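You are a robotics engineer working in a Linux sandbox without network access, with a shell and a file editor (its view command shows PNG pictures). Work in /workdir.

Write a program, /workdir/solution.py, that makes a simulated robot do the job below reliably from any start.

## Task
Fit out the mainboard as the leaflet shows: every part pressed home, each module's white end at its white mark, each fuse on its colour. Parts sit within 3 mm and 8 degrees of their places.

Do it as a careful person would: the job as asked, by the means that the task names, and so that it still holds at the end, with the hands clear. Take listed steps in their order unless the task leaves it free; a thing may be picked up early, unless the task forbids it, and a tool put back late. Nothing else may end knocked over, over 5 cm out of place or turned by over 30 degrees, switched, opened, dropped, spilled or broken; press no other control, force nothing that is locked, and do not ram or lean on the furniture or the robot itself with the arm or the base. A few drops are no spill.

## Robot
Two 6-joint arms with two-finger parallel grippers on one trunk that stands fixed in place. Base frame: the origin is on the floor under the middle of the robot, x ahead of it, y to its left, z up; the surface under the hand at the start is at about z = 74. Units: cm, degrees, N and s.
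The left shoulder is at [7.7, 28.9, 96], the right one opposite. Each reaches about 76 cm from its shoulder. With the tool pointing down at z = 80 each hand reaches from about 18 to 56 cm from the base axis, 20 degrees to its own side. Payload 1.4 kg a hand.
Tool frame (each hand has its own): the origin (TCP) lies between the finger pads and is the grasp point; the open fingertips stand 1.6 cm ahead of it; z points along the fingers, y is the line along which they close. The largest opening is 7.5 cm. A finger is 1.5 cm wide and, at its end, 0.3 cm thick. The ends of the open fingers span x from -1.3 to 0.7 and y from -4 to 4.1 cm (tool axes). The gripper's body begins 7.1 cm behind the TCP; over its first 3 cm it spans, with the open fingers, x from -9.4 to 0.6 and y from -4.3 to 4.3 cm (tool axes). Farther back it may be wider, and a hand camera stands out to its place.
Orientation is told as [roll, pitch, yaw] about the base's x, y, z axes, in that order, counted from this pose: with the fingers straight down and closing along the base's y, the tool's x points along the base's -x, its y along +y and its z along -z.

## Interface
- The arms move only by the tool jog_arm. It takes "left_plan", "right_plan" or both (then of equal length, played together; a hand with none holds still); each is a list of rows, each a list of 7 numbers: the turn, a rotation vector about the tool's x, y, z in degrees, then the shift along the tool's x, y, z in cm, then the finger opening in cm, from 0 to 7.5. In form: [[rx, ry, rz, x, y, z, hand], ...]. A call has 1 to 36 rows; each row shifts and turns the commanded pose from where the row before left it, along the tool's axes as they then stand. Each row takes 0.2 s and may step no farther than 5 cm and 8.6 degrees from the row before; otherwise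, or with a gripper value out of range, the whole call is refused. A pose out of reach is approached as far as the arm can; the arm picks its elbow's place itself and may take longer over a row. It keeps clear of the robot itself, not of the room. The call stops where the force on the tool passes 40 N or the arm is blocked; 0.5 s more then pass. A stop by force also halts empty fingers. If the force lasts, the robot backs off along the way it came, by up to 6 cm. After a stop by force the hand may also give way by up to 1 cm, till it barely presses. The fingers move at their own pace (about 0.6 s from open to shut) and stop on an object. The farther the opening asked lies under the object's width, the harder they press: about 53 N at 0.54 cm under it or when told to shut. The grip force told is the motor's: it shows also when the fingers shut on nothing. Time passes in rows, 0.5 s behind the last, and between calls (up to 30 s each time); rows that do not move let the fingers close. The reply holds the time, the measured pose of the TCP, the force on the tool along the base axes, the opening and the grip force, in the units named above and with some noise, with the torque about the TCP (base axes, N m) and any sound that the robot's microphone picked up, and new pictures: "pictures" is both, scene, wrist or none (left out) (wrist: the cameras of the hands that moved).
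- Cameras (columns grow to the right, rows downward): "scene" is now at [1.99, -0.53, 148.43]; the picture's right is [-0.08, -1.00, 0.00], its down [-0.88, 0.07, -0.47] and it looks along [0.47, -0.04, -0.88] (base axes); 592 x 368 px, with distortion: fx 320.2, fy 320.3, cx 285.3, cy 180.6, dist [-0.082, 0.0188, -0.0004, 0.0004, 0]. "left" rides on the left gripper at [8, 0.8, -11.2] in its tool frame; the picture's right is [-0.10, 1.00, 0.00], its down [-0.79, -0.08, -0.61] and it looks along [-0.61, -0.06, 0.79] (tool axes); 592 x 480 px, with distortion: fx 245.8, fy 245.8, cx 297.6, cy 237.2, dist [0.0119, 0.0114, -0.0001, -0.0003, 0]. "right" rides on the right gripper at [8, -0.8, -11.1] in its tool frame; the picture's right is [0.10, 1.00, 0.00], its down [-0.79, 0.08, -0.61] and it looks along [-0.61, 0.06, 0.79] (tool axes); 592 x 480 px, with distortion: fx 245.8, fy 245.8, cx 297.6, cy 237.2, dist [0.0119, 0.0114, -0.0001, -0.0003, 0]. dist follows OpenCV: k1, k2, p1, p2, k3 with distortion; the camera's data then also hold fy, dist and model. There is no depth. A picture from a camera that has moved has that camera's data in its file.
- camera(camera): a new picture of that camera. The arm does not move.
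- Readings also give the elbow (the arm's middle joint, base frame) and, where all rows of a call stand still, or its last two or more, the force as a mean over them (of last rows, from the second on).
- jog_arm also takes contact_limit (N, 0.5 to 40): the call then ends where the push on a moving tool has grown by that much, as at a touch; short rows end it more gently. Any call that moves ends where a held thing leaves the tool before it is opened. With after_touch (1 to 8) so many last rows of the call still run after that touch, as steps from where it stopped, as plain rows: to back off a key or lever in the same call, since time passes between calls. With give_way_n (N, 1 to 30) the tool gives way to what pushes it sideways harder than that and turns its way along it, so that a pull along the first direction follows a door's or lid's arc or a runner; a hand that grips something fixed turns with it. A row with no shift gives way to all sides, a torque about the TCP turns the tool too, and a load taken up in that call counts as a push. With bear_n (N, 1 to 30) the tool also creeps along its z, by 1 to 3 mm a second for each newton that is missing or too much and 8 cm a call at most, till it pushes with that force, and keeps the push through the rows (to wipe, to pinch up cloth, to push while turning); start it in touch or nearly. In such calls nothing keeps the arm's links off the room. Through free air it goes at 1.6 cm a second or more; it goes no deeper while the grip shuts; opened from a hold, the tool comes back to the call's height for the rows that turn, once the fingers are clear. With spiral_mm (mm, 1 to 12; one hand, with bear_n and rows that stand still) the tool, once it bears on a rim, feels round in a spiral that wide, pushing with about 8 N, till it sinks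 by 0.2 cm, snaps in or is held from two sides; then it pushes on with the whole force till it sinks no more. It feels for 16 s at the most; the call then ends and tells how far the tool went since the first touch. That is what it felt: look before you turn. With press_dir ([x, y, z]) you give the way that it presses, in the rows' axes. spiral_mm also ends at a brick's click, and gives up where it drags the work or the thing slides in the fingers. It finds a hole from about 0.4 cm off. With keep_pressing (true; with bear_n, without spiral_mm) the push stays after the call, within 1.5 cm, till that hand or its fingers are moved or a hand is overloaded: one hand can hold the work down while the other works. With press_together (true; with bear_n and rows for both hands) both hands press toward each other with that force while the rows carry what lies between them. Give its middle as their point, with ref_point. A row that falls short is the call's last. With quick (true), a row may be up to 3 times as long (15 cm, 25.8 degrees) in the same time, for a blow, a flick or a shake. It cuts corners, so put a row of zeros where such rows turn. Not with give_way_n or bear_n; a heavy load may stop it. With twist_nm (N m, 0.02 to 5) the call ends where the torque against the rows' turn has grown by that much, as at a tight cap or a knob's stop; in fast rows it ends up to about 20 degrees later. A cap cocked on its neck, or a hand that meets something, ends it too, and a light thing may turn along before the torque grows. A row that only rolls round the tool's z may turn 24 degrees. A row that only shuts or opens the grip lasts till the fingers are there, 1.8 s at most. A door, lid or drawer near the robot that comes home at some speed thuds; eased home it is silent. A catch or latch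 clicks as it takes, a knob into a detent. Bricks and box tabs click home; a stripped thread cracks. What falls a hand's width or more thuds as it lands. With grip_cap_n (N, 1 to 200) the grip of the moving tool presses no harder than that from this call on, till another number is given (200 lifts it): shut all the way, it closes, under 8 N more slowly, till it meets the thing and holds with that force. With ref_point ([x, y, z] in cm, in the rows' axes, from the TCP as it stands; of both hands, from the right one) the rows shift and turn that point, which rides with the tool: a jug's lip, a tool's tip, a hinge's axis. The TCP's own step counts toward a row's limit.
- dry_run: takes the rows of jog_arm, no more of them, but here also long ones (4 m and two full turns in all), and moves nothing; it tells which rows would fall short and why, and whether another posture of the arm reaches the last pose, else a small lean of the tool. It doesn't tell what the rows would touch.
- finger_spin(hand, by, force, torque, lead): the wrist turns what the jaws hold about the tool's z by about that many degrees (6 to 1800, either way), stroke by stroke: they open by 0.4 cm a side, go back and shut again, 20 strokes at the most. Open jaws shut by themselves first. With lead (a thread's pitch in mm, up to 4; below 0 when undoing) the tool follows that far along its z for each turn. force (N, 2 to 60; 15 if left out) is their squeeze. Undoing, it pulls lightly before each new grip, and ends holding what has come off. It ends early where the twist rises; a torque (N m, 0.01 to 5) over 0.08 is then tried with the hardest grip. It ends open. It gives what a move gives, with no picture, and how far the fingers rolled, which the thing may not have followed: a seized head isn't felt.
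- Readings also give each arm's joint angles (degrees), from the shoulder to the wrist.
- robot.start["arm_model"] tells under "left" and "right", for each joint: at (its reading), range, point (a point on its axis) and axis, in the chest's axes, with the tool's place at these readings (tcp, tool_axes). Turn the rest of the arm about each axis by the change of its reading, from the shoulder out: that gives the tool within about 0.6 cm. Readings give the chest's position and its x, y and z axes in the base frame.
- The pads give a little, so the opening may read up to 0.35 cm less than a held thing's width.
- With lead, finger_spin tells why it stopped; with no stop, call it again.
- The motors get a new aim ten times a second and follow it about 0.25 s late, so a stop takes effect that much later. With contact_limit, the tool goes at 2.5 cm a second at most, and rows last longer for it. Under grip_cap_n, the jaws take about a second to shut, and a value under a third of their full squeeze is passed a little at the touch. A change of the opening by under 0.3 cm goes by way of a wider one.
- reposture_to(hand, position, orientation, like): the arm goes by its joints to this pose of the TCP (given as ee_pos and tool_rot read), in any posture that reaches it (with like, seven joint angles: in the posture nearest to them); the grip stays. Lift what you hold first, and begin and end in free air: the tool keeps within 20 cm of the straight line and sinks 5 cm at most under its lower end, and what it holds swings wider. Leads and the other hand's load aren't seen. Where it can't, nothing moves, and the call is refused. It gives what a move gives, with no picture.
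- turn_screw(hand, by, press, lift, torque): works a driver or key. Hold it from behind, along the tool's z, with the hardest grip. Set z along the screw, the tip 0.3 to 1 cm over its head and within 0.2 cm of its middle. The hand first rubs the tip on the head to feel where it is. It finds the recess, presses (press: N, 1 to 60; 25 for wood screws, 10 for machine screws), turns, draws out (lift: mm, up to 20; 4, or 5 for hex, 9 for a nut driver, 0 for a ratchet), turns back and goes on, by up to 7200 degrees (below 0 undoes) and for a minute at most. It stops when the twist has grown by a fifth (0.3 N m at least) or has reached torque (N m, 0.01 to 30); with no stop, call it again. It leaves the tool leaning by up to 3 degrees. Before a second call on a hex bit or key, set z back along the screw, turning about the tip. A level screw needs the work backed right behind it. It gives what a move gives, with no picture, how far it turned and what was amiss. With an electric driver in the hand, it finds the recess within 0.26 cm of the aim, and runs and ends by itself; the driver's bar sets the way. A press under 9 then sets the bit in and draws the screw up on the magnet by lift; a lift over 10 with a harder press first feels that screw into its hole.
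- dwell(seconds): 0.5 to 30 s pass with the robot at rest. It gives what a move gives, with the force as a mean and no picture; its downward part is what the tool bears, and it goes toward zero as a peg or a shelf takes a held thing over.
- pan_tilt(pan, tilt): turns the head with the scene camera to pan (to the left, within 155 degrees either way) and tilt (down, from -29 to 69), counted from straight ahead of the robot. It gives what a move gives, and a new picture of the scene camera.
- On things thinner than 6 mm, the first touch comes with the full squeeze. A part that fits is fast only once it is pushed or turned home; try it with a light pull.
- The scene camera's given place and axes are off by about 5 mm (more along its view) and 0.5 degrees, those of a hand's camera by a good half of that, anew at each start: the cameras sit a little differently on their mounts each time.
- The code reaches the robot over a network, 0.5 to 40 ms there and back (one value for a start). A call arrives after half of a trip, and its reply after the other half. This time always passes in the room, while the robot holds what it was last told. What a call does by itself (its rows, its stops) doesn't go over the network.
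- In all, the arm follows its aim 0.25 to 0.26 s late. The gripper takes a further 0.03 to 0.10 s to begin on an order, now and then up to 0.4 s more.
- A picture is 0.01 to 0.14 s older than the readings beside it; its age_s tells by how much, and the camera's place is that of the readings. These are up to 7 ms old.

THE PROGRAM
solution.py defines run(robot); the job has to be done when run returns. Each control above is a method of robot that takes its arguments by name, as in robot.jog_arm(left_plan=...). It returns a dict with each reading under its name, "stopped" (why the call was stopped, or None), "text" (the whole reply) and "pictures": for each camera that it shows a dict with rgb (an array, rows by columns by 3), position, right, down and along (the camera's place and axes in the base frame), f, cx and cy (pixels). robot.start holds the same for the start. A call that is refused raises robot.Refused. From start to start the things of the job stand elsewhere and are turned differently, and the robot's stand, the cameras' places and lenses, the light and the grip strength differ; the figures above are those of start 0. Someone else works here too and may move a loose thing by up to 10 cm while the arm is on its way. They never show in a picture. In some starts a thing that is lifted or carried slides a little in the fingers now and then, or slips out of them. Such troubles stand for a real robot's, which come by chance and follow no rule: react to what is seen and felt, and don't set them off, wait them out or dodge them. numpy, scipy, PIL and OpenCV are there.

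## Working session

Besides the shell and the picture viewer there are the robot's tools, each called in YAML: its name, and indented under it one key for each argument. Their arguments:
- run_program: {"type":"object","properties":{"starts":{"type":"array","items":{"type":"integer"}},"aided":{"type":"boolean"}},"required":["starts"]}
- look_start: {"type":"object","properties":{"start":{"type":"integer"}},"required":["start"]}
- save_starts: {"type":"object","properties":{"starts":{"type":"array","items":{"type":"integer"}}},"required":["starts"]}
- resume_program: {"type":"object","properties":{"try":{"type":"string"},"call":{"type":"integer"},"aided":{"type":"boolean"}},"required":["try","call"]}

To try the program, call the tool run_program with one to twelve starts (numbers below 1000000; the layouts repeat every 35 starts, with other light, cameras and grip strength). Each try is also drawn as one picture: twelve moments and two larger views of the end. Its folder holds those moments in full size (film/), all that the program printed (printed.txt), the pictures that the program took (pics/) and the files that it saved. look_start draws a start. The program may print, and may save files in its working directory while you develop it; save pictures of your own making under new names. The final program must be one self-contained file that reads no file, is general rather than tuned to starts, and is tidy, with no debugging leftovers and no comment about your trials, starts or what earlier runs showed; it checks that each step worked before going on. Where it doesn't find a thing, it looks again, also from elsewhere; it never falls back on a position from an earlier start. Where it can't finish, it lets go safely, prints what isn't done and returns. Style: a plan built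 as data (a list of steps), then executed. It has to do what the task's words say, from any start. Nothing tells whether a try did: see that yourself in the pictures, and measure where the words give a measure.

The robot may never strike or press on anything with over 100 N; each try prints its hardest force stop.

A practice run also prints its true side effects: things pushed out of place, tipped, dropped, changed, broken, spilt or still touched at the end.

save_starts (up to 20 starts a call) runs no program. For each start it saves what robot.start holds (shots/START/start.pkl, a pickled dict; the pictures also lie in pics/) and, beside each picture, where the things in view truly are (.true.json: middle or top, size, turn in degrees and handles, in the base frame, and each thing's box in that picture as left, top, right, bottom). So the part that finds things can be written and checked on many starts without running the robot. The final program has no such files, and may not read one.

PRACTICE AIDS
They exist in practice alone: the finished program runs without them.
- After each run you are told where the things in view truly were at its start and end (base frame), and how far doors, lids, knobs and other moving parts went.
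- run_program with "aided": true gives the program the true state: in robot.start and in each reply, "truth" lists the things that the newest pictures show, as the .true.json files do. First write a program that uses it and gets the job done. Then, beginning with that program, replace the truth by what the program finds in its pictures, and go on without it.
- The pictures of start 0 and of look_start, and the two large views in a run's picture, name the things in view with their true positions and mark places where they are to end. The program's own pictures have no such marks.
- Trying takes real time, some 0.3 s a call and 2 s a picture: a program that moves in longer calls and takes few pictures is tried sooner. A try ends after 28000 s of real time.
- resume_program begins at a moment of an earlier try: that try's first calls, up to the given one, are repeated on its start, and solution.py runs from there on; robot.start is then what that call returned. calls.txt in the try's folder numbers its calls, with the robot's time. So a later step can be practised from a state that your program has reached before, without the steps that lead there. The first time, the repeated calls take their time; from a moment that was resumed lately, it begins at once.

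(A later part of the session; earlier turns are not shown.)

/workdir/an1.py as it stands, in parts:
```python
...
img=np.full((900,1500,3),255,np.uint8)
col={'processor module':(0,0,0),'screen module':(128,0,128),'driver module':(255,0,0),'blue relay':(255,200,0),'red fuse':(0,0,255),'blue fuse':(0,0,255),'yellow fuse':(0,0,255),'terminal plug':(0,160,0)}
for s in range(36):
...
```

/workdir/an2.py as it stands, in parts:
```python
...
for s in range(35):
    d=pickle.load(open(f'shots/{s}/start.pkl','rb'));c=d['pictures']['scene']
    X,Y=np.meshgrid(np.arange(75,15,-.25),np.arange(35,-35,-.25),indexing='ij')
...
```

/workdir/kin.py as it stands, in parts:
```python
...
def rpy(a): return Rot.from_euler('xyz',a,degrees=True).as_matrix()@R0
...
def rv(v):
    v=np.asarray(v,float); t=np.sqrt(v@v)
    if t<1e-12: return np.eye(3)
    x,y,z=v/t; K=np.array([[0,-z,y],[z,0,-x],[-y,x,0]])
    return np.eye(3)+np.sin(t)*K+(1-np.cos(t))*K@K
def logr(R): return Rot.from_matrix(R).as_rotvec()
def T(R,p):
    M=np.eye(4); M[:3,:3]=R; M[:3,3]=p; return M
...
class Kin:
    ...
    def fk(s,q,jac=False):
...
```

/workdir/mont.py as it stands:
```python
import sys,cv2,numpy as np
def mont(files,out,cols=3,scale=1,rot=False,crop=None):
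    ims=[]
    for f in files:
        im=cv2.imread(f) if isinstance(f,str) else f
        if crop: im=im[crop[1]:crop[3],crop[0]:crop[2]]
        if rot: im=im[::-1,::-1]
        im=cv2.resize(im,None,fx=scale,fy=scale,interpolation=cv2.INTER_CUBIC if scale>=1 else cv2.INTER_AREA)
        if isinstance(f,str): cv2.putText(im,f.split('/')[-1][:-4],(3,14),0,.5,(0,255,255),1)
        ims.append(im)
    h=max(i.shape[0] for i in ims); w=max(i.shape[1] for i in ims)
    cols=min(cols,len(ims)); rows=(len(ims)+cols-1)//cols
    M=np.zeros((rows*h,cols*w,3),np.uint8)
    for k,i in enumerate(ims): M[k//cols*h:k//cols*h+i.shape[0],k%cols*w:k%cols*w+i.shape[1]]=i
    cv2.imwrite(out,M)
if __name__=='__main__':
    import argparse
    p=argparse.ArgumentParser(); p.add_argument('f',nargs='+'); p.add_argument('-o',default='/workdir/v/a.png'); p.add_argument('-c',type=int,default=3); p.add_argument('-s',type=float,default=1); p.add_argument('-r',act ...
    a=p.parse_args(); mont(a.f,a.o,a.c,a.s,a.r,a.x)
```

View /workdir/v/a.png

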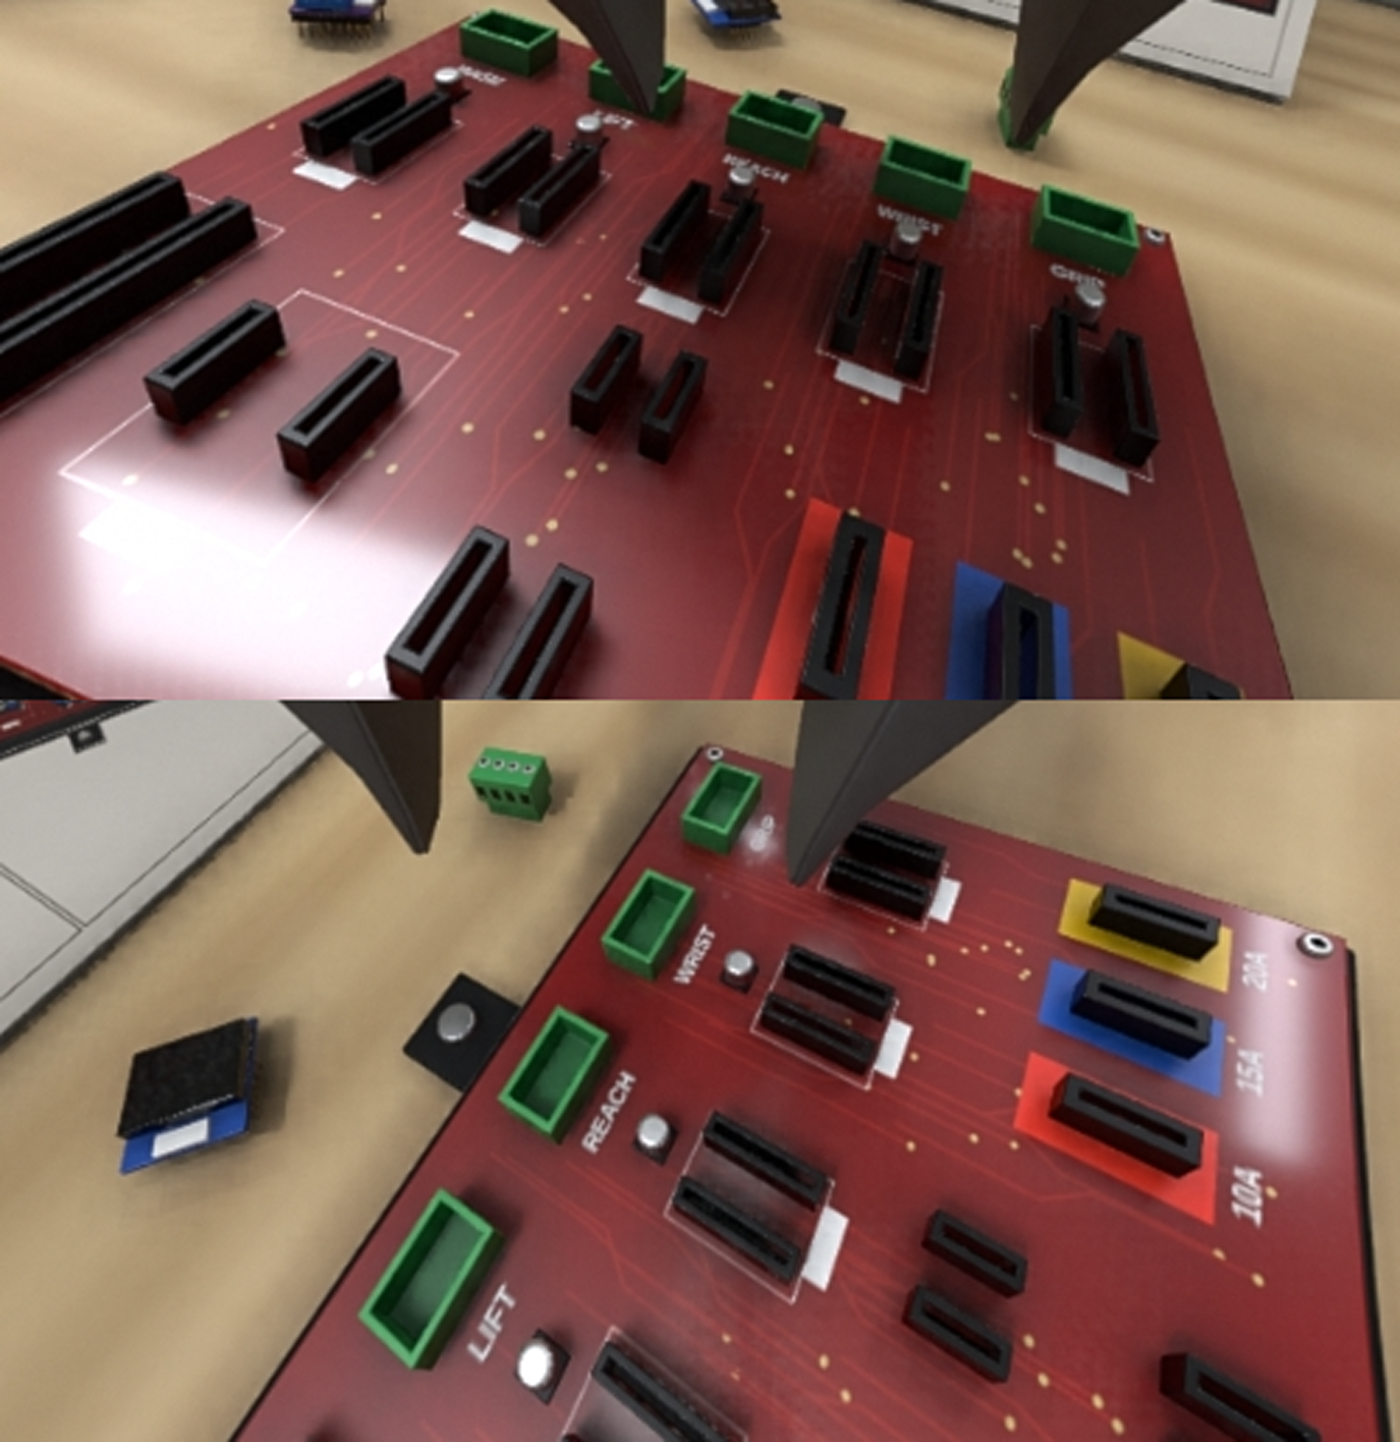

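```bash
cd /workdir; python3 - <<'E'
import pickle,numpy as np
from kin import *
np.set_printoptions(precision=2,suppress=True,linewidth=200)
L=pickle.load(open('runs/005_start0/log.pkl','rb'))
st=pickle.load(open('shots/0/start.pkl','rb'))
def M(r,h): return T(rpy(r[h+'_tool_rot']),r[h+'_ee_pos'])
h='right';prev=st;cmd=M(st,h)
for r in [r for r in L if r['hand']==h][:30]:
    D=np.eye(4)
    for w in r['rows']: D=D@T(rv(np.radians(w[:3])),w[3:6])
    tg=M(prev,h)@D; cmd=cmd@D; m=M(r,h)
    e=lambda a:np.r_[m[:3,3]-a[:3,3],np.degrees(logr(m[:3,:3]@a[:3,:3].T))]
    print(r['tag'][:1] or '-',e(tg),e(cmd),r[h+'_ft_force'],r[h+'_joint angles'][3])
    prev=r
E
```

```text
- [-0.44 -0.08 -0.45 -0.1   0.21  0.38] [-0.44 -0.08 -0.45 -0.1   0.21  0.38] [-8.7, 0.1, -1.5] 43.8
v [ 1.58  0.34 -0.01  0.3  -3.61 -0.04] [ 1.14  0.26 -0.47  0.19 -3.41  0.34] [12.6, 0.6, -1.4] 37.2
- [-0.39 -0.06  1.08  0.04  2.95 -0.67] [ 0.67  0.16  0.27  0.21 -0.46 -0.34] [5.4, 2.0, 0.4] 90.4
v [-0.65 -0.16 -0.52 -0.23  1.03  0.22] [ 0.03 -0.01 -0.25 -0.02  0.57 -0.12] [6.9, 2.9, -1.6] 95.2
- [ 0.07  0.09  0.39  0.47 -0.93 -0.07] [ 0.12  0.08  0.11  0.45 -0.36 -0.18] [-2.2, -1.2, 1.0] 51.5
v [-0.1  -0.04  0.07 -0.09  0.06  0.08] [ 0.02  0.03  0.17  0.36 -0.31 -0.1 ] [-3.8, -1.9, -0.2] 50.1
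- [-0.08  0.14 -0.67 -0.54  0.25 -0.07] [-0.08  0.15 -0.51 -0.18 -0.06 -0.17] [1.3, 0.1, -0.7] 51.8
v [ 0.06  0.02  0.3   0.   -0.15  0.09] [-0.02  0.17 -0.21 -0.17 -0.21 -0.08] [12.4, 4.6, 1.8] 50.2
- [-0.18 -0.45 -0.19 -0.26  0.83  0.28] [-0.17 -0.3  -0.42 -0.44  0.61  0.2 ] [2.7, 2.7, -0.7] 75.8
v [ 0.09  0.04  0.16  0.53 -0.33 -0.02] [-0.08 -0.26 -0.27  0.09  0.29  0.18] [0.9, -0.2, -0.4] 75.5
- [-0.03  0.23  0.22 -0.24 -0.41 -0.43] [-0.09 -0.03 -0.06 -0.15 -0.13 -0.25] [-2.2, -0.1, -1.6] 41.2
v [ 0.26  0.21  0.25 -0.08 -0.79  0.06] [ 0.18  0.18  0.19 -0.23 -0.92 -0.19] [0.2, 0.3, 1.1] 40.1
- [ 0.07  0.11 -0.02  0.65  0.72  0.13] [ 0.26  0.29  0.12  0.43 -0.2  -0.06] [6.0, 3.8, 0.7] 74.0
v [-0.37 -0.3  -0.46 -0.64  0.75 -0.05] [-0.11 -0.01 -0.34 -0.21  0.55 -0.11] [9.2, 4.6, -0.5] 75.6
- [-0.05 -0.16  0.06 -0.26 -0.24 -0.06] [-0.14 -0.15 -0.25 -0.47  0.31 -0.17] [-4.8, -2.3, -1.5] 107.1
v [-0.02 -0.03  0.16  0.05 -0.3   0.09] [-0.17 -0.18 -0.1  -0.42  0.02 -0.08] [-0.2, 0.6, 1.3] 106.9
- [ 0.34  0.13  0.07  0.47 -0.5  -0.06] [ 0.18 -0.05 -0.04  0.06 -0.48 -0.15] [-8.7, -5.4, -1.7] 70.9
v [-0.13 -0.01 -0.17  0.07  0.47 -0.02] [ 0.05 -0.06 -0.21  0.12 -0.   -0.17] [5.7, 2.3, 0.1] 71.4
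- [-0.05  0.01 -0.01 -0.64  0.25 -0.05] [-0.02 -0.03 -0.23 -0.52  0.24 -0.22] [3.3, 1.6, -0.9] 105.4
v [-0.1  -0.02 -0.12 -0.23  0.16  0.32] [-0.12 -0.05 -0.35 -0.75  0.4   0.1 ] [1.1, 0.2, -0.5] 105.9
- [ 0.17  0.1   0.34  0.51 -0.86  0.27] [ 0.03  0.   -0.01 -0.24 -0.46  0.37] [-3.7, -1.8, -1.3] 46.7
v [ 0.15  0.1   0.11  0.15 -0.29  0.15] [ 0.19  0.1   0.09 -0.09 -0.75  0.52] [-2.2, -1.3, -0.2] 45.3
- [ 0.06 -0.06 -0.26  0.03  1.   -0.71] [ 0.24  0.01 -0.2  -0.05  0.25 -0.19] [4.5, 2.6, 1.1] 83.3
v [-0.38 -0.16 -0.22 -0.18  0.81 -0.06] [-0.14 -0.15 -0.42 -0.23  1.06 -0.25] [0.2, -0.1, 0.1] 85.3
- [ 0.52  0.22  1.17  0.5  -2.74 -0.08] [ 0.43  0.07  0.69  0.28 -1.68 -0.33] [-11.1, -6.0, -1.6] 36.9
v [ 0.35  0.36 -0.48  0.75 -0.78  0.33] [ 0.82  0.44  0.19  1.03 -2.46 -0.01] [-8.3, -4.2, -0.8] 34.8
- [-0.14 -0.2   0.39 -1.42  2.17 -0.31] [ 0.59  0.2   0.35 -0.4  -0.28 -0.31] [3.1, 1.9, 1.1] 106.8
v [-0.43 -0.19 -0.49  0.04  0.3   0.11] [ 0.16  0.01 -0.15 -0.36  0.01 -0.2 ] [2.7, 1.5, 0.3] 111.4
- [-0.06  0.    0.25 -0.23 -0.72  0.45] [ 0.11 -0.02  0.07 -0.58 -0.71  0.25] [-0.4, 0.5, -0.3] 64.4
v [-0.13  0.06  0.03  0.31  0.05  0.08] [-0.02  0.03  0.1  -0.27 -0.67  0.33] [-3.0, -0.8, 0.3] 64.3
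```

```bash
cd /workdir; cat > vis0.py <<'E'
import numpy as np,cv2,pickle
from kin import *
def campose(c):
    R=np.array([c['right'],c['down'],c['along']]).T; u,_,v=np.linalg.svd(R); return T(u@v,c['position'])
def proj(c,C,P):
    X=(np.asarray(P,float)-C[:3,3])@C[:3,:3]
    x=X[...,0]/X[...,2];y=X[...,1]/X[...,2];r=x*x+y*y;k=c['dist'];f=1+k[0]*r+k[1]*r*r
    return np.stack([c['f']*(x*f+2*k[2]*x*y+k[3]*(r+2*x*x))+c['cx'],c['fy']*(y*f+k[2]*(r+2*y*y)+2*k[3]*x*y)+c['cy']],-1)
def rect(c,C,x0,x1,y0,y1,z,res):
    X,Y=np.meshgrid(np.arange(x1,x0,-res),np.arange(y1,y0,-res),indexing='ij')
    uv=proj(c,C,np.stack([X,Y,X*0+z],-1)).astype('f4')
    return cv2.remap(c['rgb'][:,:,::-1].copy(),uv[...,0],uv[...,1],cv2.INTER_CUBIC)
E
cat > cal1.py <<'E'
from vis0 import *
from scipy.optimize import least_squares
np.set_printoptions(precision=2,suppress=True,linewidth=200)
L=pickle.load(open('runs/005_start0/log.pkl','rb')); st=pickle.load(open('shots/0/start.pkl','rb'))
V=[r for r in L if r['tag']=='view']
TT={tuple(t['centre']):t for r in V for t in r['truth']}
def blobs(im,kind):
    h=cv2.cvtColor(im,cv2.COLOR_RGB2HSV)
    m=((h[...,0]>50)&(h[...,0]<85)&(h[...,1]>80)&(h[...,2]>25)) if kind=='g' else ((h[...,0]>95)&(h[...,0]<130)&(h[...,1]>80)&(h[...,2]>25))
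    m=cv2.morphologyEx(m.astype('u1'),cv2.MORPH_CLOSE,np.ones((5,5)))
    n,l,s,c=cv2.connectedComponentsWithStats(m); return c[1:][s[1:,4]>60]
out={}
for h in ['right','left']:
    k=Kin(st,h); W=[r for r in V if r['hand']==h]
    B=[{a:blobs(r['pictures'][h]['rgb'],a) for a in 'gb'} for r in W]
    def cam(r,x):
        q=np.array(r[h+'_joint angles'])[J]; M=T(rpy(r[h+'_tool_rot']),r[h+'_ee_pos'])
        return k.fk(q+x[:6])@np.linalg.inv(k.fk(q))@campose(r['pictures'][h])@T(rv(np.radians(x[6:9])),x[9:12])
    x=np.zeros(12)
    for gate in [40,25,15,8,6]:
        O=[]
        for r,b in zip(W,B):
            for c,t in TT.items():
                a={'terminal plug':'g','blue relay':'b','driver module':'b'}.get(t['name'])
                if not a or not len(b[a]): continue
                C=cam(r,x)
                if (np.array(c)-C[:3,3])@C[:3,2]<3: continue
                u=proj(r['pictures'][h],C,c); d=np.linalg.norm(b[a]-u,axis=1)
                if d.min()<gate and u[1]<260: O.append((r,np.array(c)+[0,0,.15],b[a][d.argmin()]))
        def f(x):
            Cs={id(r):cam(r,x) for r in W}
            return np.r_[np.concatenate([proj(r['pictures'][h],Cs[id(r)],c)-u for r,c,u in O]),x[:6]/2,x[6:9]/.3,x[9:]/.3]
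        s=least_squares(f,x,loss='soft_l1',f_scale=2); x=s.x
    print(h,len(O),x,np.median(np.abs(s.fun)))
    for r in W: out[V.index(r) if 0 else [id(v) for v in V].index(id(r))]=cam(r,x)
pickle.dump(out,open('cams0.pkl','wb'))
ims=[rect(V[i]['pictures'][V[i]['hand']],out[i],37,61,-21,4,74.8,.03) for i in (12,0)]
for im in ims:
    for x in range(38,61,2): cv2.putText(im,str(x),(0,int((61-x)/.03)+4),0,.45,(0,255,255)); cv2.line(im,(20,int((61-x)/.03)),(35,int((61-x)/.03)),(0,255,255))
    for y in range(-20,4,2): cv2.putText(im,str(y),(int((4-y)/.03)-8,14),0,.45,(0,255,255)); cv2.line(im,(int((4-y)/.03),18),(int((4-y)/.03),33),(0,255,255))
cv2.imwrite('v/a.png',np.hstack(ims))
E
python3 cal1.py
```

```text
right 50 [-0.69  1.49 -1.76  3.34  0.97 -0.08  1.55  0.39  0.11  0.61  0.83  0.32] 1.4123192579244943
left 43 [ 1.82 -0.34  1.15 -1.78  3.63 -1.08  0.01  0.21  0.17  0.   -0.19 -0.22] 1.190645128616013
```

View /workdir/v/a.png

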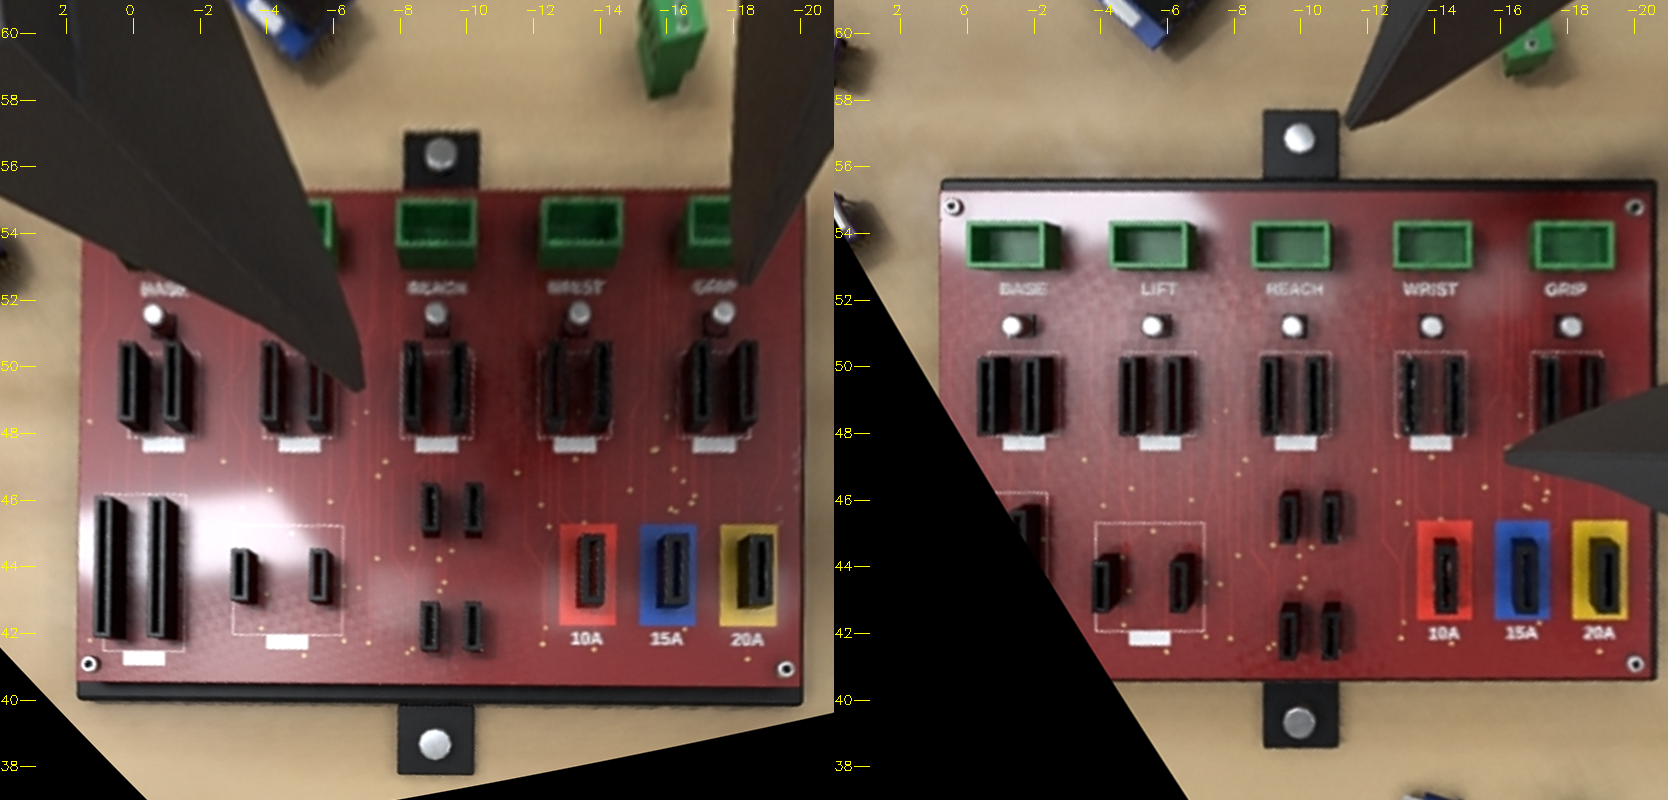

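```bash
cd /workdir; cat > eng.py <<'E'
import numpy as np,cv2
from kin import rv,T,logr
from vis0 import campose,proj
PAINT=dict(table=(185,160,120),black=(22,20,20),pcb=(110,32,38),green=(45,125,60),white=(205,200,200),red=(185,42,38),blue=(38,65,140),yellow=(170,135,35),
 steel=(170,170,170),sky=(60,120,195),purple=(70,35,90),grey=(85,85,90),gold=(120,100,50))
NAMES=list(PAINT); RGB=np.array([PAINT[n] for n in NAMES],float)
def box(x,y,z0,z1,dx,dy,c): return (x-dx/2,y-dy/2,z0,x+dx/2,y+dy/2,z1,NAMES.index(c))
class Model:
    def __init__(s,boxes,pitch,like=None):
        b=np.array(boxes,float); s.lo,s.hi,s.paint=b[:,:3],b[:,3:6],b[:,6].astype(int)
        if like is None:
            F=[];B=[];A=[]
            for i,size in enumerate(s.hi-s.lo):
                for a in range(3):
                    if size[a]<.12: continue
                    n=max(1,round(size[a]/pitch)); m=min(.3,.08/size[a])
                    for u in (0,1):
                        for v in (0,1):
                            f=np.empty((n,3)); f[:,a]=m+(1-2*m)*(np.arange(n)+.5)/n; f[:,(a+1)%3]=u; f[:,(a+2)%3]=v
                            if size[2]<.02 and f[0,2]==0: continue
                            F.append(f);B+=[i]*n;A+=[a]*n
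            s.F,s.B,s.A=np.vstack(F),np.array(B),np.eye(3)[A]
        else: s.F,s.B,s.A=like.F,like.B,like.A
        s.P=s.lo[s.B]+s.F*(s.hi-s.lo)[s.B]
    def cast(s,o,D):
        inv=(1/np.where(np.abs(D)<1e-9,1e-9,D)).astype('f4'); lo=(s.lo-o).astype('f4'); hi=(s.hi-o).astype('f4')
        near=far=None
        for a in range(3):
            t0=inv[:,a,None]*lo[:,a]; t1=inv[:,a,None]*hi[:,a]
            n,f=np.minimum(t0,t1),np.maximum(t0,t1)
            near,far=(n,f) if a==0 else (np.maximum(near,n),np.minimum(far,f))
        near[(near>far)|(far<0)]=np.inf; k=near.argmin(1); t=near[np.arange(len(k)),k]
        return t,np.where(np.isfinite(t),s.paint[k],0)
def edges(m,c,C,mask=None,gap=1.2):
    o=C[:3,3]; D=m.P-o; z=D@C[:3,2]; ok=z>2; u=proj(c,C,np.where(ok[:,None],m.P,o+C[:3,2]))
    H,W=c['rgb'].shape[:2]; ok&=(u[:,0]>4)&(u[:,0]<W-5)&(u[:,1]>4)&(u[:,1]<H-5)
    i=np.flatnonzero(ok)
    if mask is not None: i=i[mask[u[i,1].astype(int),u[i,0].astype(int)]==0]
    i=i[m.cast(o,D[i])[0]>1-.01/z[i]] if 0 else i
    N=np.cross(D[i],m.A[i]); sn=np.linalg.norm(N,axis=1)/np.linalg.norm(D[i],axis=1); N/=np.linalg.norm(N,axis=1)[:,None]+1e-9
    e=(z[i]/c['f'])[:,None]*N
    (ta,a),(tb,b)=m.cast(o,D[i]-e*.03),m.cast(o,D[i]+e*.03)
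    k=(a!=b)&(np.abs(np.minimum(ta,tb)-1)<.03/z[i])&(sn>.3); i,e,a,b,N=i[k],e[k],a[k],b[k],N[k]
    k=(m.cast(o,D[i]-e*gap)[1]==a)&(m.cast(o,D[i]+e*gap)[1]==b); i,a,b,N=i[k],a[k],b[k],N[k]
    t=proj(c,C,m.P[i]+.01*m.A[i])-u[i]; t/=np.linalg.norm(t,axis=1)[:,None]; n=t[:,::-1]*[1,-1]
    n*=np.sign(((proj(c,C,m.P[i]+.01*N)-u[i])*n).sum(1))[:,None]
    return i,u[i],n,a,b
def measure(img,u,n,a,b,R):
    s=np.arange(-R-1.5,R+1.51,.5); t=n[:,::-1]*[1,-1]; pr=0
    for w in (-1,0,1):
        g=(u[:,None]+s[None,:,None]*n[:,None]+w*t[:,None]).astype('f4'); pr=pr+cv2.remap(img,g[...,0],g[...,1],cv2.INTER_CUBIC,borderMode=cv2.BORDER_REPLICATE)/3
    d=RGB[b]-RGB[a]; d/=np.linalg.norm(d,axis=1)[:,None]
    G=pr[:,4:]-pr[:,:-4]; g=(G*d[:,None]).sum(2); s=s[2:-2]
    cos=g/(np.linalg.norm(G,axis=2)+1e-6)
    mid=g[:,1:-1]; sc=np.where((mid>=g[:,:-2])&(mid>g[:,2:])&(mid>6),np.sqrt(np.abs(mid))*cos[:,1:-1]*np.exp(-.5*(s[1:-1]/R)**2),0)
    k=sc.argmax(1)+1; r=np.arange(len(k)); l,m_,h=g[r,k-1],g[r,k],g[r,k+1]
    off=s[k]+.25*(l-h)/np.minimum(l-2*m_+h,-1e-6); ok=sc.max(1)>0
    return np.where(ok,off,0),np.where(ok,np.clip(m_/30,0,1),0),d.sum(1)/3**.5
def jac(c,C,P,n):
    u=proj(c,C,P); g=np.stack([((proj(c,C,P+e*.01)-u)*n).sum(1)/.01 for e in np.eye(3)],1)
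    return np.hstack([g,np.cross(P,g)])
def move(x): return T(rv(x[3:6]),x[:3])
def fit(m,c,C,mask=None,Rs=(12,8,5,3,2,2),info=None):
    img=c['rgb'].astype('f4')
    for R in Rs:
        i,u,n,a,b=edges(m,c,C,mask); off,w,lum=measure(img,u,n,a,b,R)
        Jm=np.c_[jac(c,C,m.P[i],n),lum]; x=np.zeros(7); pri=np.diag([1,1,1,100,100,100,1.])
        for sig in (R/2,R/3,R/4,R/5,R/6,R/6):
            r=off-Jm@x; ww=w/(1+(r/max(sig,.4))**2)**1; x=np.linalg.solve(Jm.T@(Jm*ww[:,None])+pri,Jm.T@(ww*off))
        Cp=C; C=np.linalg.inv(move(x))@C
    r=off-Jm@x; good=(w>0)&(np.abs(r)<.7)
    if info is not None: info.update(i=i,u=u+n*off[:,None],n=n,w=w,lum=lum,r=r,good=good,bias=x[6],a=a,b=b)
    return C,good.mean(),good.sum()
def draw(c,info,S=3,roi=None):
    im=cv2.resize(c['rgb'][:,:,::-1],None,fx=S,fy=S,interpolation=cv2.INTER_CUBIC)
    for u,n,r,g,w in zip(info['u'],info['n'],info['r'],info['good'],info['w']):
        p=((u-n*r*(w>0))+.5)*S-.5; cv2.circle(im,(int(p[0]*8),int(p[1]*8)),8,(0,255,0) if g else (255,0,255),-1,cv2.LINE_AA,3)
    if roi: im=im[roi[1]*S:roi[3]*S,roi[0]*S:roi[2]*S]
    return im[::-1,::-1].copy()
E
cat > boardm.py <<'E'
from eng import *
P0=dict(bx=14.4,by=21.,cx=14.8,cy=21.4,ch=.6,zb=.8,pitch=4.,gx=5.6,gw=2.2,gd=1.3,gh=.8,gt=.12,dx=1.3,dl=2.2,ds=1.27,sw=.46,sh=.75,wx=-.25,ww=1.2,wd=.42,
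 px=-4.,py=8.5,pl=4.05,ps=1.52,pwx=-6.5,ox=-4.2,oy=4.3,ol=1.3,os=2.2,owx=-6.,rx1=-2.4,rx2=-5.8,ry=-.4,rl=1.4,rs=1.2,rh=.6,fx=-4.,fy=-4.3,fp=2.3,fl=1.9,fw=.65,fh=.7,cl=2.9,cw=1.6,cfx=-4.,tx=8.3,tw=2.2,tl=2.2,th=.3,pwy=8.5,owy=4.3,oh=.75,ph=.75)
def boxes(p):
    g=type('o',(),p); z=g.zb; B=[box(0,0,0,g.ch,g.cx,g.cy,'black'),box(0,0,g.ch,z,g.bx,g.by,'pcb')]
    for s in (1,-1): B.append(box(s*g.tx,0,0,g.th,g.tl,g.tw,'black'))
    def strips(x,y,l,sp,h): return [box(x,y+s*sp/2,z,z+h,l,g.sw,'black') for s in (1,-1)]
    for k in range(-2,3):
        y=k*g.pitch
        B+=[box(g.gx,y,z,z+g.gh,g.gd,g.gw,'green'),*strips(g.dx,y,g.dl,g.ds,g.sh),box(g.wx,y,z,z+.01,g.wd,g.ww,'white')]
    B+=strips(g.px,g.py,g.pl,g.ps,g.ph)+[box(g.pwx,g.pwy,z,z+.01,g.wd,g.ww,'white')]+strips(g.ox,g.oy,g.ol,g.os,g.oh)+[box(g.owx,g.owy,z,z+.01,g.wd,g.ww,'white')]
    B+=strips(g.rx1,g.ry,g.rl,g.rs,g.rh)+strips(g.rx2,g.ry,g.rl,g.rs,g.rh)
    for k,c in enumerate(['red','blue','yellow']):
        y=g.fy-k*g.fp; B+=[box(g.cfx,y,z,z+.01,g.cl,g.cw,c),box(g.fx,y,z,z+g.fh,g.fl,g.fw,'black')]
    return B
E
cat > ba1.py <<'E'
from boardm import *
import pickle,time
from mont import mont
np.set_printoptions(precision=2,suppress=True,linewidth=200)
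L=pickle.load(open('runs/005_start0/log.pkl','rb')); V=[r for r in L if r['tag']=='view']; C0=pickle.load(open('cams0.pkl','rb'))
pic=lambda i:V[i]['pictures'][V[i]['hand']]
def hmask(h):
    m=np.median([r['pictures'][h]['rgb'].max(2) for r in V if r['hand']==h],0); sd=np.percentile([r['pictures'][h]['rgb'][...,0].astype(int)-r['pictures'][h]['rgb'][...,2] for r in V if r['hand']==h],80,axis=0)
    m=((sd<18)).astype('u1'); m[:170]=0; m[330:]=1; return cv2.dilate(cv2.morphologyEx(m,cv2.MORPH_OPEN,np.ones((3,3))),np.ones((9,9)))
MK={h:hmask(h) for h in ('left','right')}
p=dict(P0); m=Model(boxes(p),.3); W=T(np.eye(3),[47.9,-9.4,74]); Cs={}
ids=list(range(22))+[22,24,25,30,31,32,34,35,36,37,46]
for i in ids:
    best=None
    for d in [(0,0),(.6,0),(-.6,0),(0,.6),(0,-.6)]:
        r=fit(m,pic(i),T(np.eye(3),[*d,0])@np.linalg.inv(W)@C0[i],MK[V[i]['hand']],(14,12,10,8,6,5,4,3))
        if best is None or r[2]>best[2]: best=r
    Cs[i]=best[0]; print(i,round(best[1],2),best[2],end='; ')
print()
keys=[k for k in p if k not in('pitch','gt')]
for it in range(8):
    m=Model(boxes(p),.3); dP=[(Model(boxes({**p,k:p[k]+.01}),.3,m).P-m.P)/.01 for k in keys]; dP=np.array(dP)
    Hs=np.eye(len(keys))*3; gs=np.zeros(len(keys)); st=[]
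    for i in ids:
        f={}; Cs[i],q,n=fit(m,pic(i),Cs[i],MK[V[i]['hand']],(4,3,3) if it<4 else (2,2),f); st.append((q,n,f['bias']))
        if q<.3: continue
        Jc=jac(pic(i),Cs[i],m.P[f['i']],f['n']); Jp=np.einsum('kij,ij->ik',dP[:,f['i']],Jc[:,:3]); Jc=np.c_[Jc,f['lum']]
        w=f['w']/(1+(f['r']/(1.5 if it<4 else .5))**2); Jp=Jp-Jc@np.linalg.solve(Jc.T@(Jc*w[:,None]),Jc.T@(Jp*w[:,None]))
        Hs+=Jp.T@(Jp*w[:,None]); gs+=Jp.T@(w*f['r'])
    for k,d in zip(keys,np.linalg.solve(Hs,gs)): p[k]+=d
    print(np.mean(st,0))
print({k:round(float(v),3) for k,v in p.items()}); print(np.array(st).T)
pickle.dump((p,Cs,MK,st,ids),open('ba1.pkl','wb'))
m=Model(boxes(p),.3); ims=[]
for i in (12,19):
    f={}; t=time.time(); fit(m,pic(i),Cs[i],MK[V[i]['hand']],(2,),f); ims.append(draw(pic(i),f,2,(0,0,592,260)))
print(time.time()-t); mont(ims,'v/a.png',1)
E
time python3 ba1.py
```

```text
0 0.57 426; 1 0.56 409; 2 0.6 418; 3 0.62 496; 4 0.61 407; 5 0.55 482; 6 0.58 407; 7 0.58 427; 8 0.53 409; 9 0.51 450; 10 0.52 322; 11 0.59 407; 12 0.58 378; 13 0.6 541; 14 0.55 345; 15 0.59 438; 16 0.64 427; 17 0.54 280; 18 0.62 315; 19 0.48 304; 20 0.59 373; 21 0.57 416; 22 0.63 457; 24 0.72 465; 25 0.58 259; 30 0.6 345; 31 0.61 231; 32 0.4 252; 34 0.6 491; 35 0.58 497; 36 0.56 443; 37 0.48 265; 46 0.7 365; 
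[  0.58 391.88   0.15]
[  0.71 526.03  -0.01]
[  0.75 534.36  -0.09]
[  0.75 537.73  -0.11]
[  0.75 550.58  -0.16]
[  0.75 551.03  -0.17]
[  0.76 552.55  -0.16]
[  0.76 553.67  -0.16]
{'bx': 14.365, 'by': 20.921, 'cx': 14.888, 'cy': 21.578, 'ch': 0.42, 'zb': 0.654, 'pitch': 4.0, 'gx': 5.527, 'gw': 2.176, 'gd': 1.204, 'gh': 1.059, 'gt': 0.12, 'dx': 1.174, 'dl': 2.241, 'ds': 1.306, 'sw': 0.478, 'sh': 0.778, 'wx': -0.254, 'ww': 1.213, 'wd': 0.418, 'px': -4.028, 'py': 8.503, 'pl': 3.961, 'ps': 1.568, 'pwx': -6.518, 'ox': -4.223, 'oy': 4.304, 'ol': 1.456, 'os': 2.199, 'owx': -6.014, 'rx1': -2.31, 'rx2': -5.619, 'ry': -0.5, 'rl': 1.357, 'rs': 1.21, 'rh': 0.78, 'fx': -4.013, 'fy': -4.404, 'fp': 2.293, 'fl': 1.942, 'fw': 0.651, 'fh': 0.85, 'cl': 2.913, 'cw': 1.614, 'cfx': -4.011, 'tx': 8.312, 'tw': 2.374, 'tl': 2.212, 'th': -0.707, 'pwy': 8.494, 'owy': 4.297, 'oh': 0.782, 'ph': 0.77}
[[  0.76   0.71   0.83   0.8    0.73   0.77   0.79   0.8    0.78   0.68   0.69   0.72   0.77   0.78   0.73   0.77   0.79   0.82   0.8    0.63   0.72   0.84   0.77   0.76   0.77   0.79   0.83   0.45
    0.77   0.82   0.82   0.7    0.82]
 [678.   629.   674.   701.   588.   722.   551.   548.   631.   607.   507.   596.   636.   694.   556.   584.   535.   412.   487.   436.   555.   597.   546.   491.   350.   482.   317.   288.
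  650.   672.   679.   455.   417.  ]
 [ -0.08  -0.1   -0.32  -0.31  -0.34  -0.31  -0.26  -0.2   -0.05  -0.15  -0.16  -0.08  -0.37  -0.08  -0.06  -0.18  -0.09  -0.19  -0.07  -0.01  -0.45  -0.09  -0.04  -0.08  -0.02   0.15   0.12  -0.91
   -0.13  -0.28  -0.2    0.15   0.01]]
0.017759084701538086
real	0m18.789s
user	0m23.780s
sys	0m0.403s
```

View /workdir/v/a.png

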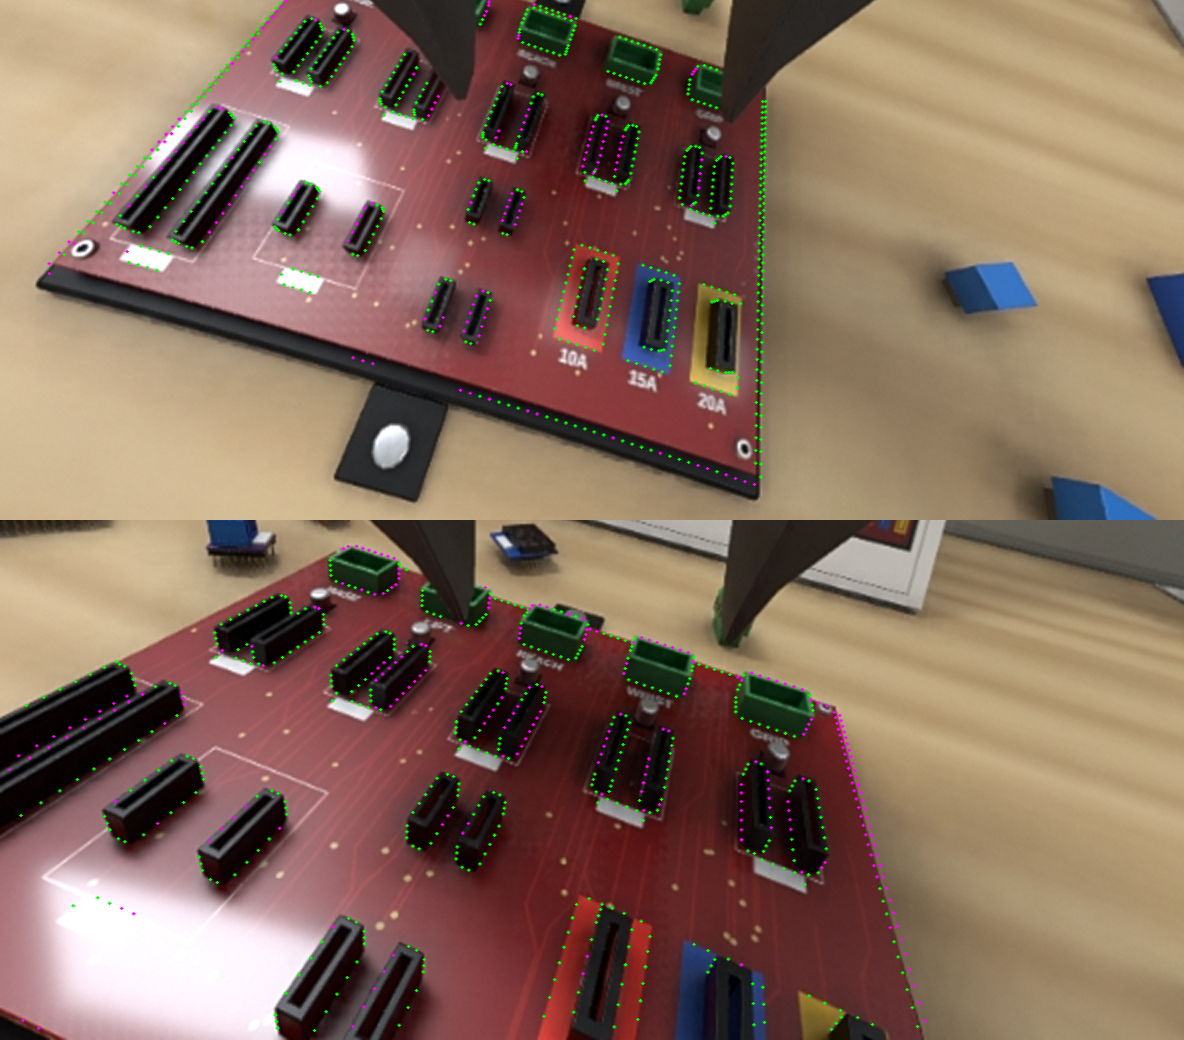

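```bash
cd /workdir; python3 - <<'E'
s=open('eng.py').read()
s=s.replace("i=i[m.cast(o,D[i])[0]>1-.01/z[i]] if 0 else i","i=i[m.cast(o,D[i])[0]>1-.01/z[i]]")
s=s.replace("k=(a!=b)&(np.abs(np.minimum(ta,tb)-1)<.03/z[i])&(sn>.3)","k=(a!=b)&(sn>.3)")
open('eng.py','w').write(s)
s=open('ba1.py').read()
s=s.replace("p=dict(P0); m=","p=dict(pickle.load(open('ba1.pkl','rb'))[0]); p.update(zb=1.25,ch=.6,th=.25,cx=15,cy=21.6,tw=2.4,tl=2.4,tx=8.7); m=").replace("[47.9,-9.4,74]","[47.9,-9.4,73.6]").replace("'ba1.pkl','wb'","'ba2.pkl','wb'")
s=s.replace("print(i,round(best[1],2),best[2],end='; ')","pass").replace("print(np.array(st).T)","print(np.array(st).T[0])").replace("(12,19)","(13,9)").replace("(0,0,592,260)","(60,0,560,240)").replace("'v/a.png',1","'v/a.png',2")
open('ba1.py','w').write(s)
E
python3 ba1.py | tail -4
```

```text
[  0.78 610.97  -0.22]
{'bx': 14.354, 'by': 20.924, 'cx': 14.805, 'cy': 21.446, 'ch': 0.95, 'zb': 1.1, 'pitch': 4.0, 'gx': 5.542, 'gw': 2.179, 'gd': 1.204, 'gh': 1.042, 'gt': 0.12, 'dx': 1.188, 'dl': 2.25, 'ds': 1.306, 'sw': 0.487, 'sh': 0.784, 'wx': -0.243, 'ww': 1.202, 'wd': 0.413, 'px': -4.013, 'py': 8.499, 'pl': 3.963, 'ps': 1.562, 'pwx': -6.506, 'ox': -4.21, 'oy': 4.305, 'ol': 1.459, 'os': 2.2, 'owx': -6.003, 'rx1': -2.298, 'rx2': -5.605, 'ry': -0.499, 'rl': 1.361, 'rs': 1.209, 'rh': 0.798, 'fx': -3.999, 'fy': -4.4, 'fp': 2.297, 'fl': 1.948, 'fw': 0.661, 'fh': 0.848, 'cl': 2.911, 'cw': 1.607, 'cfx': -3.999, 'tx': 8.818, 'tw': 2.375, 'tl': 2.383, 'th': -0.269, 'pwy': 8.492, 'owy': 4.298, 'oh': 0.8, 'ph': 0.779}
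[0.77 0.71 0.79 0.8  0.75 0.76 0.79 0.79 0.79 0.74 0.69 0.75 0.75 0.83 0.76 0.73 0.79 0.79 0.81 0.66 0.73 0.83 0.82 0.85 0.77 0.81 0.88 0.74 0.82 0.87 0.76 0.71 0.89]
0.018914461135864258
```

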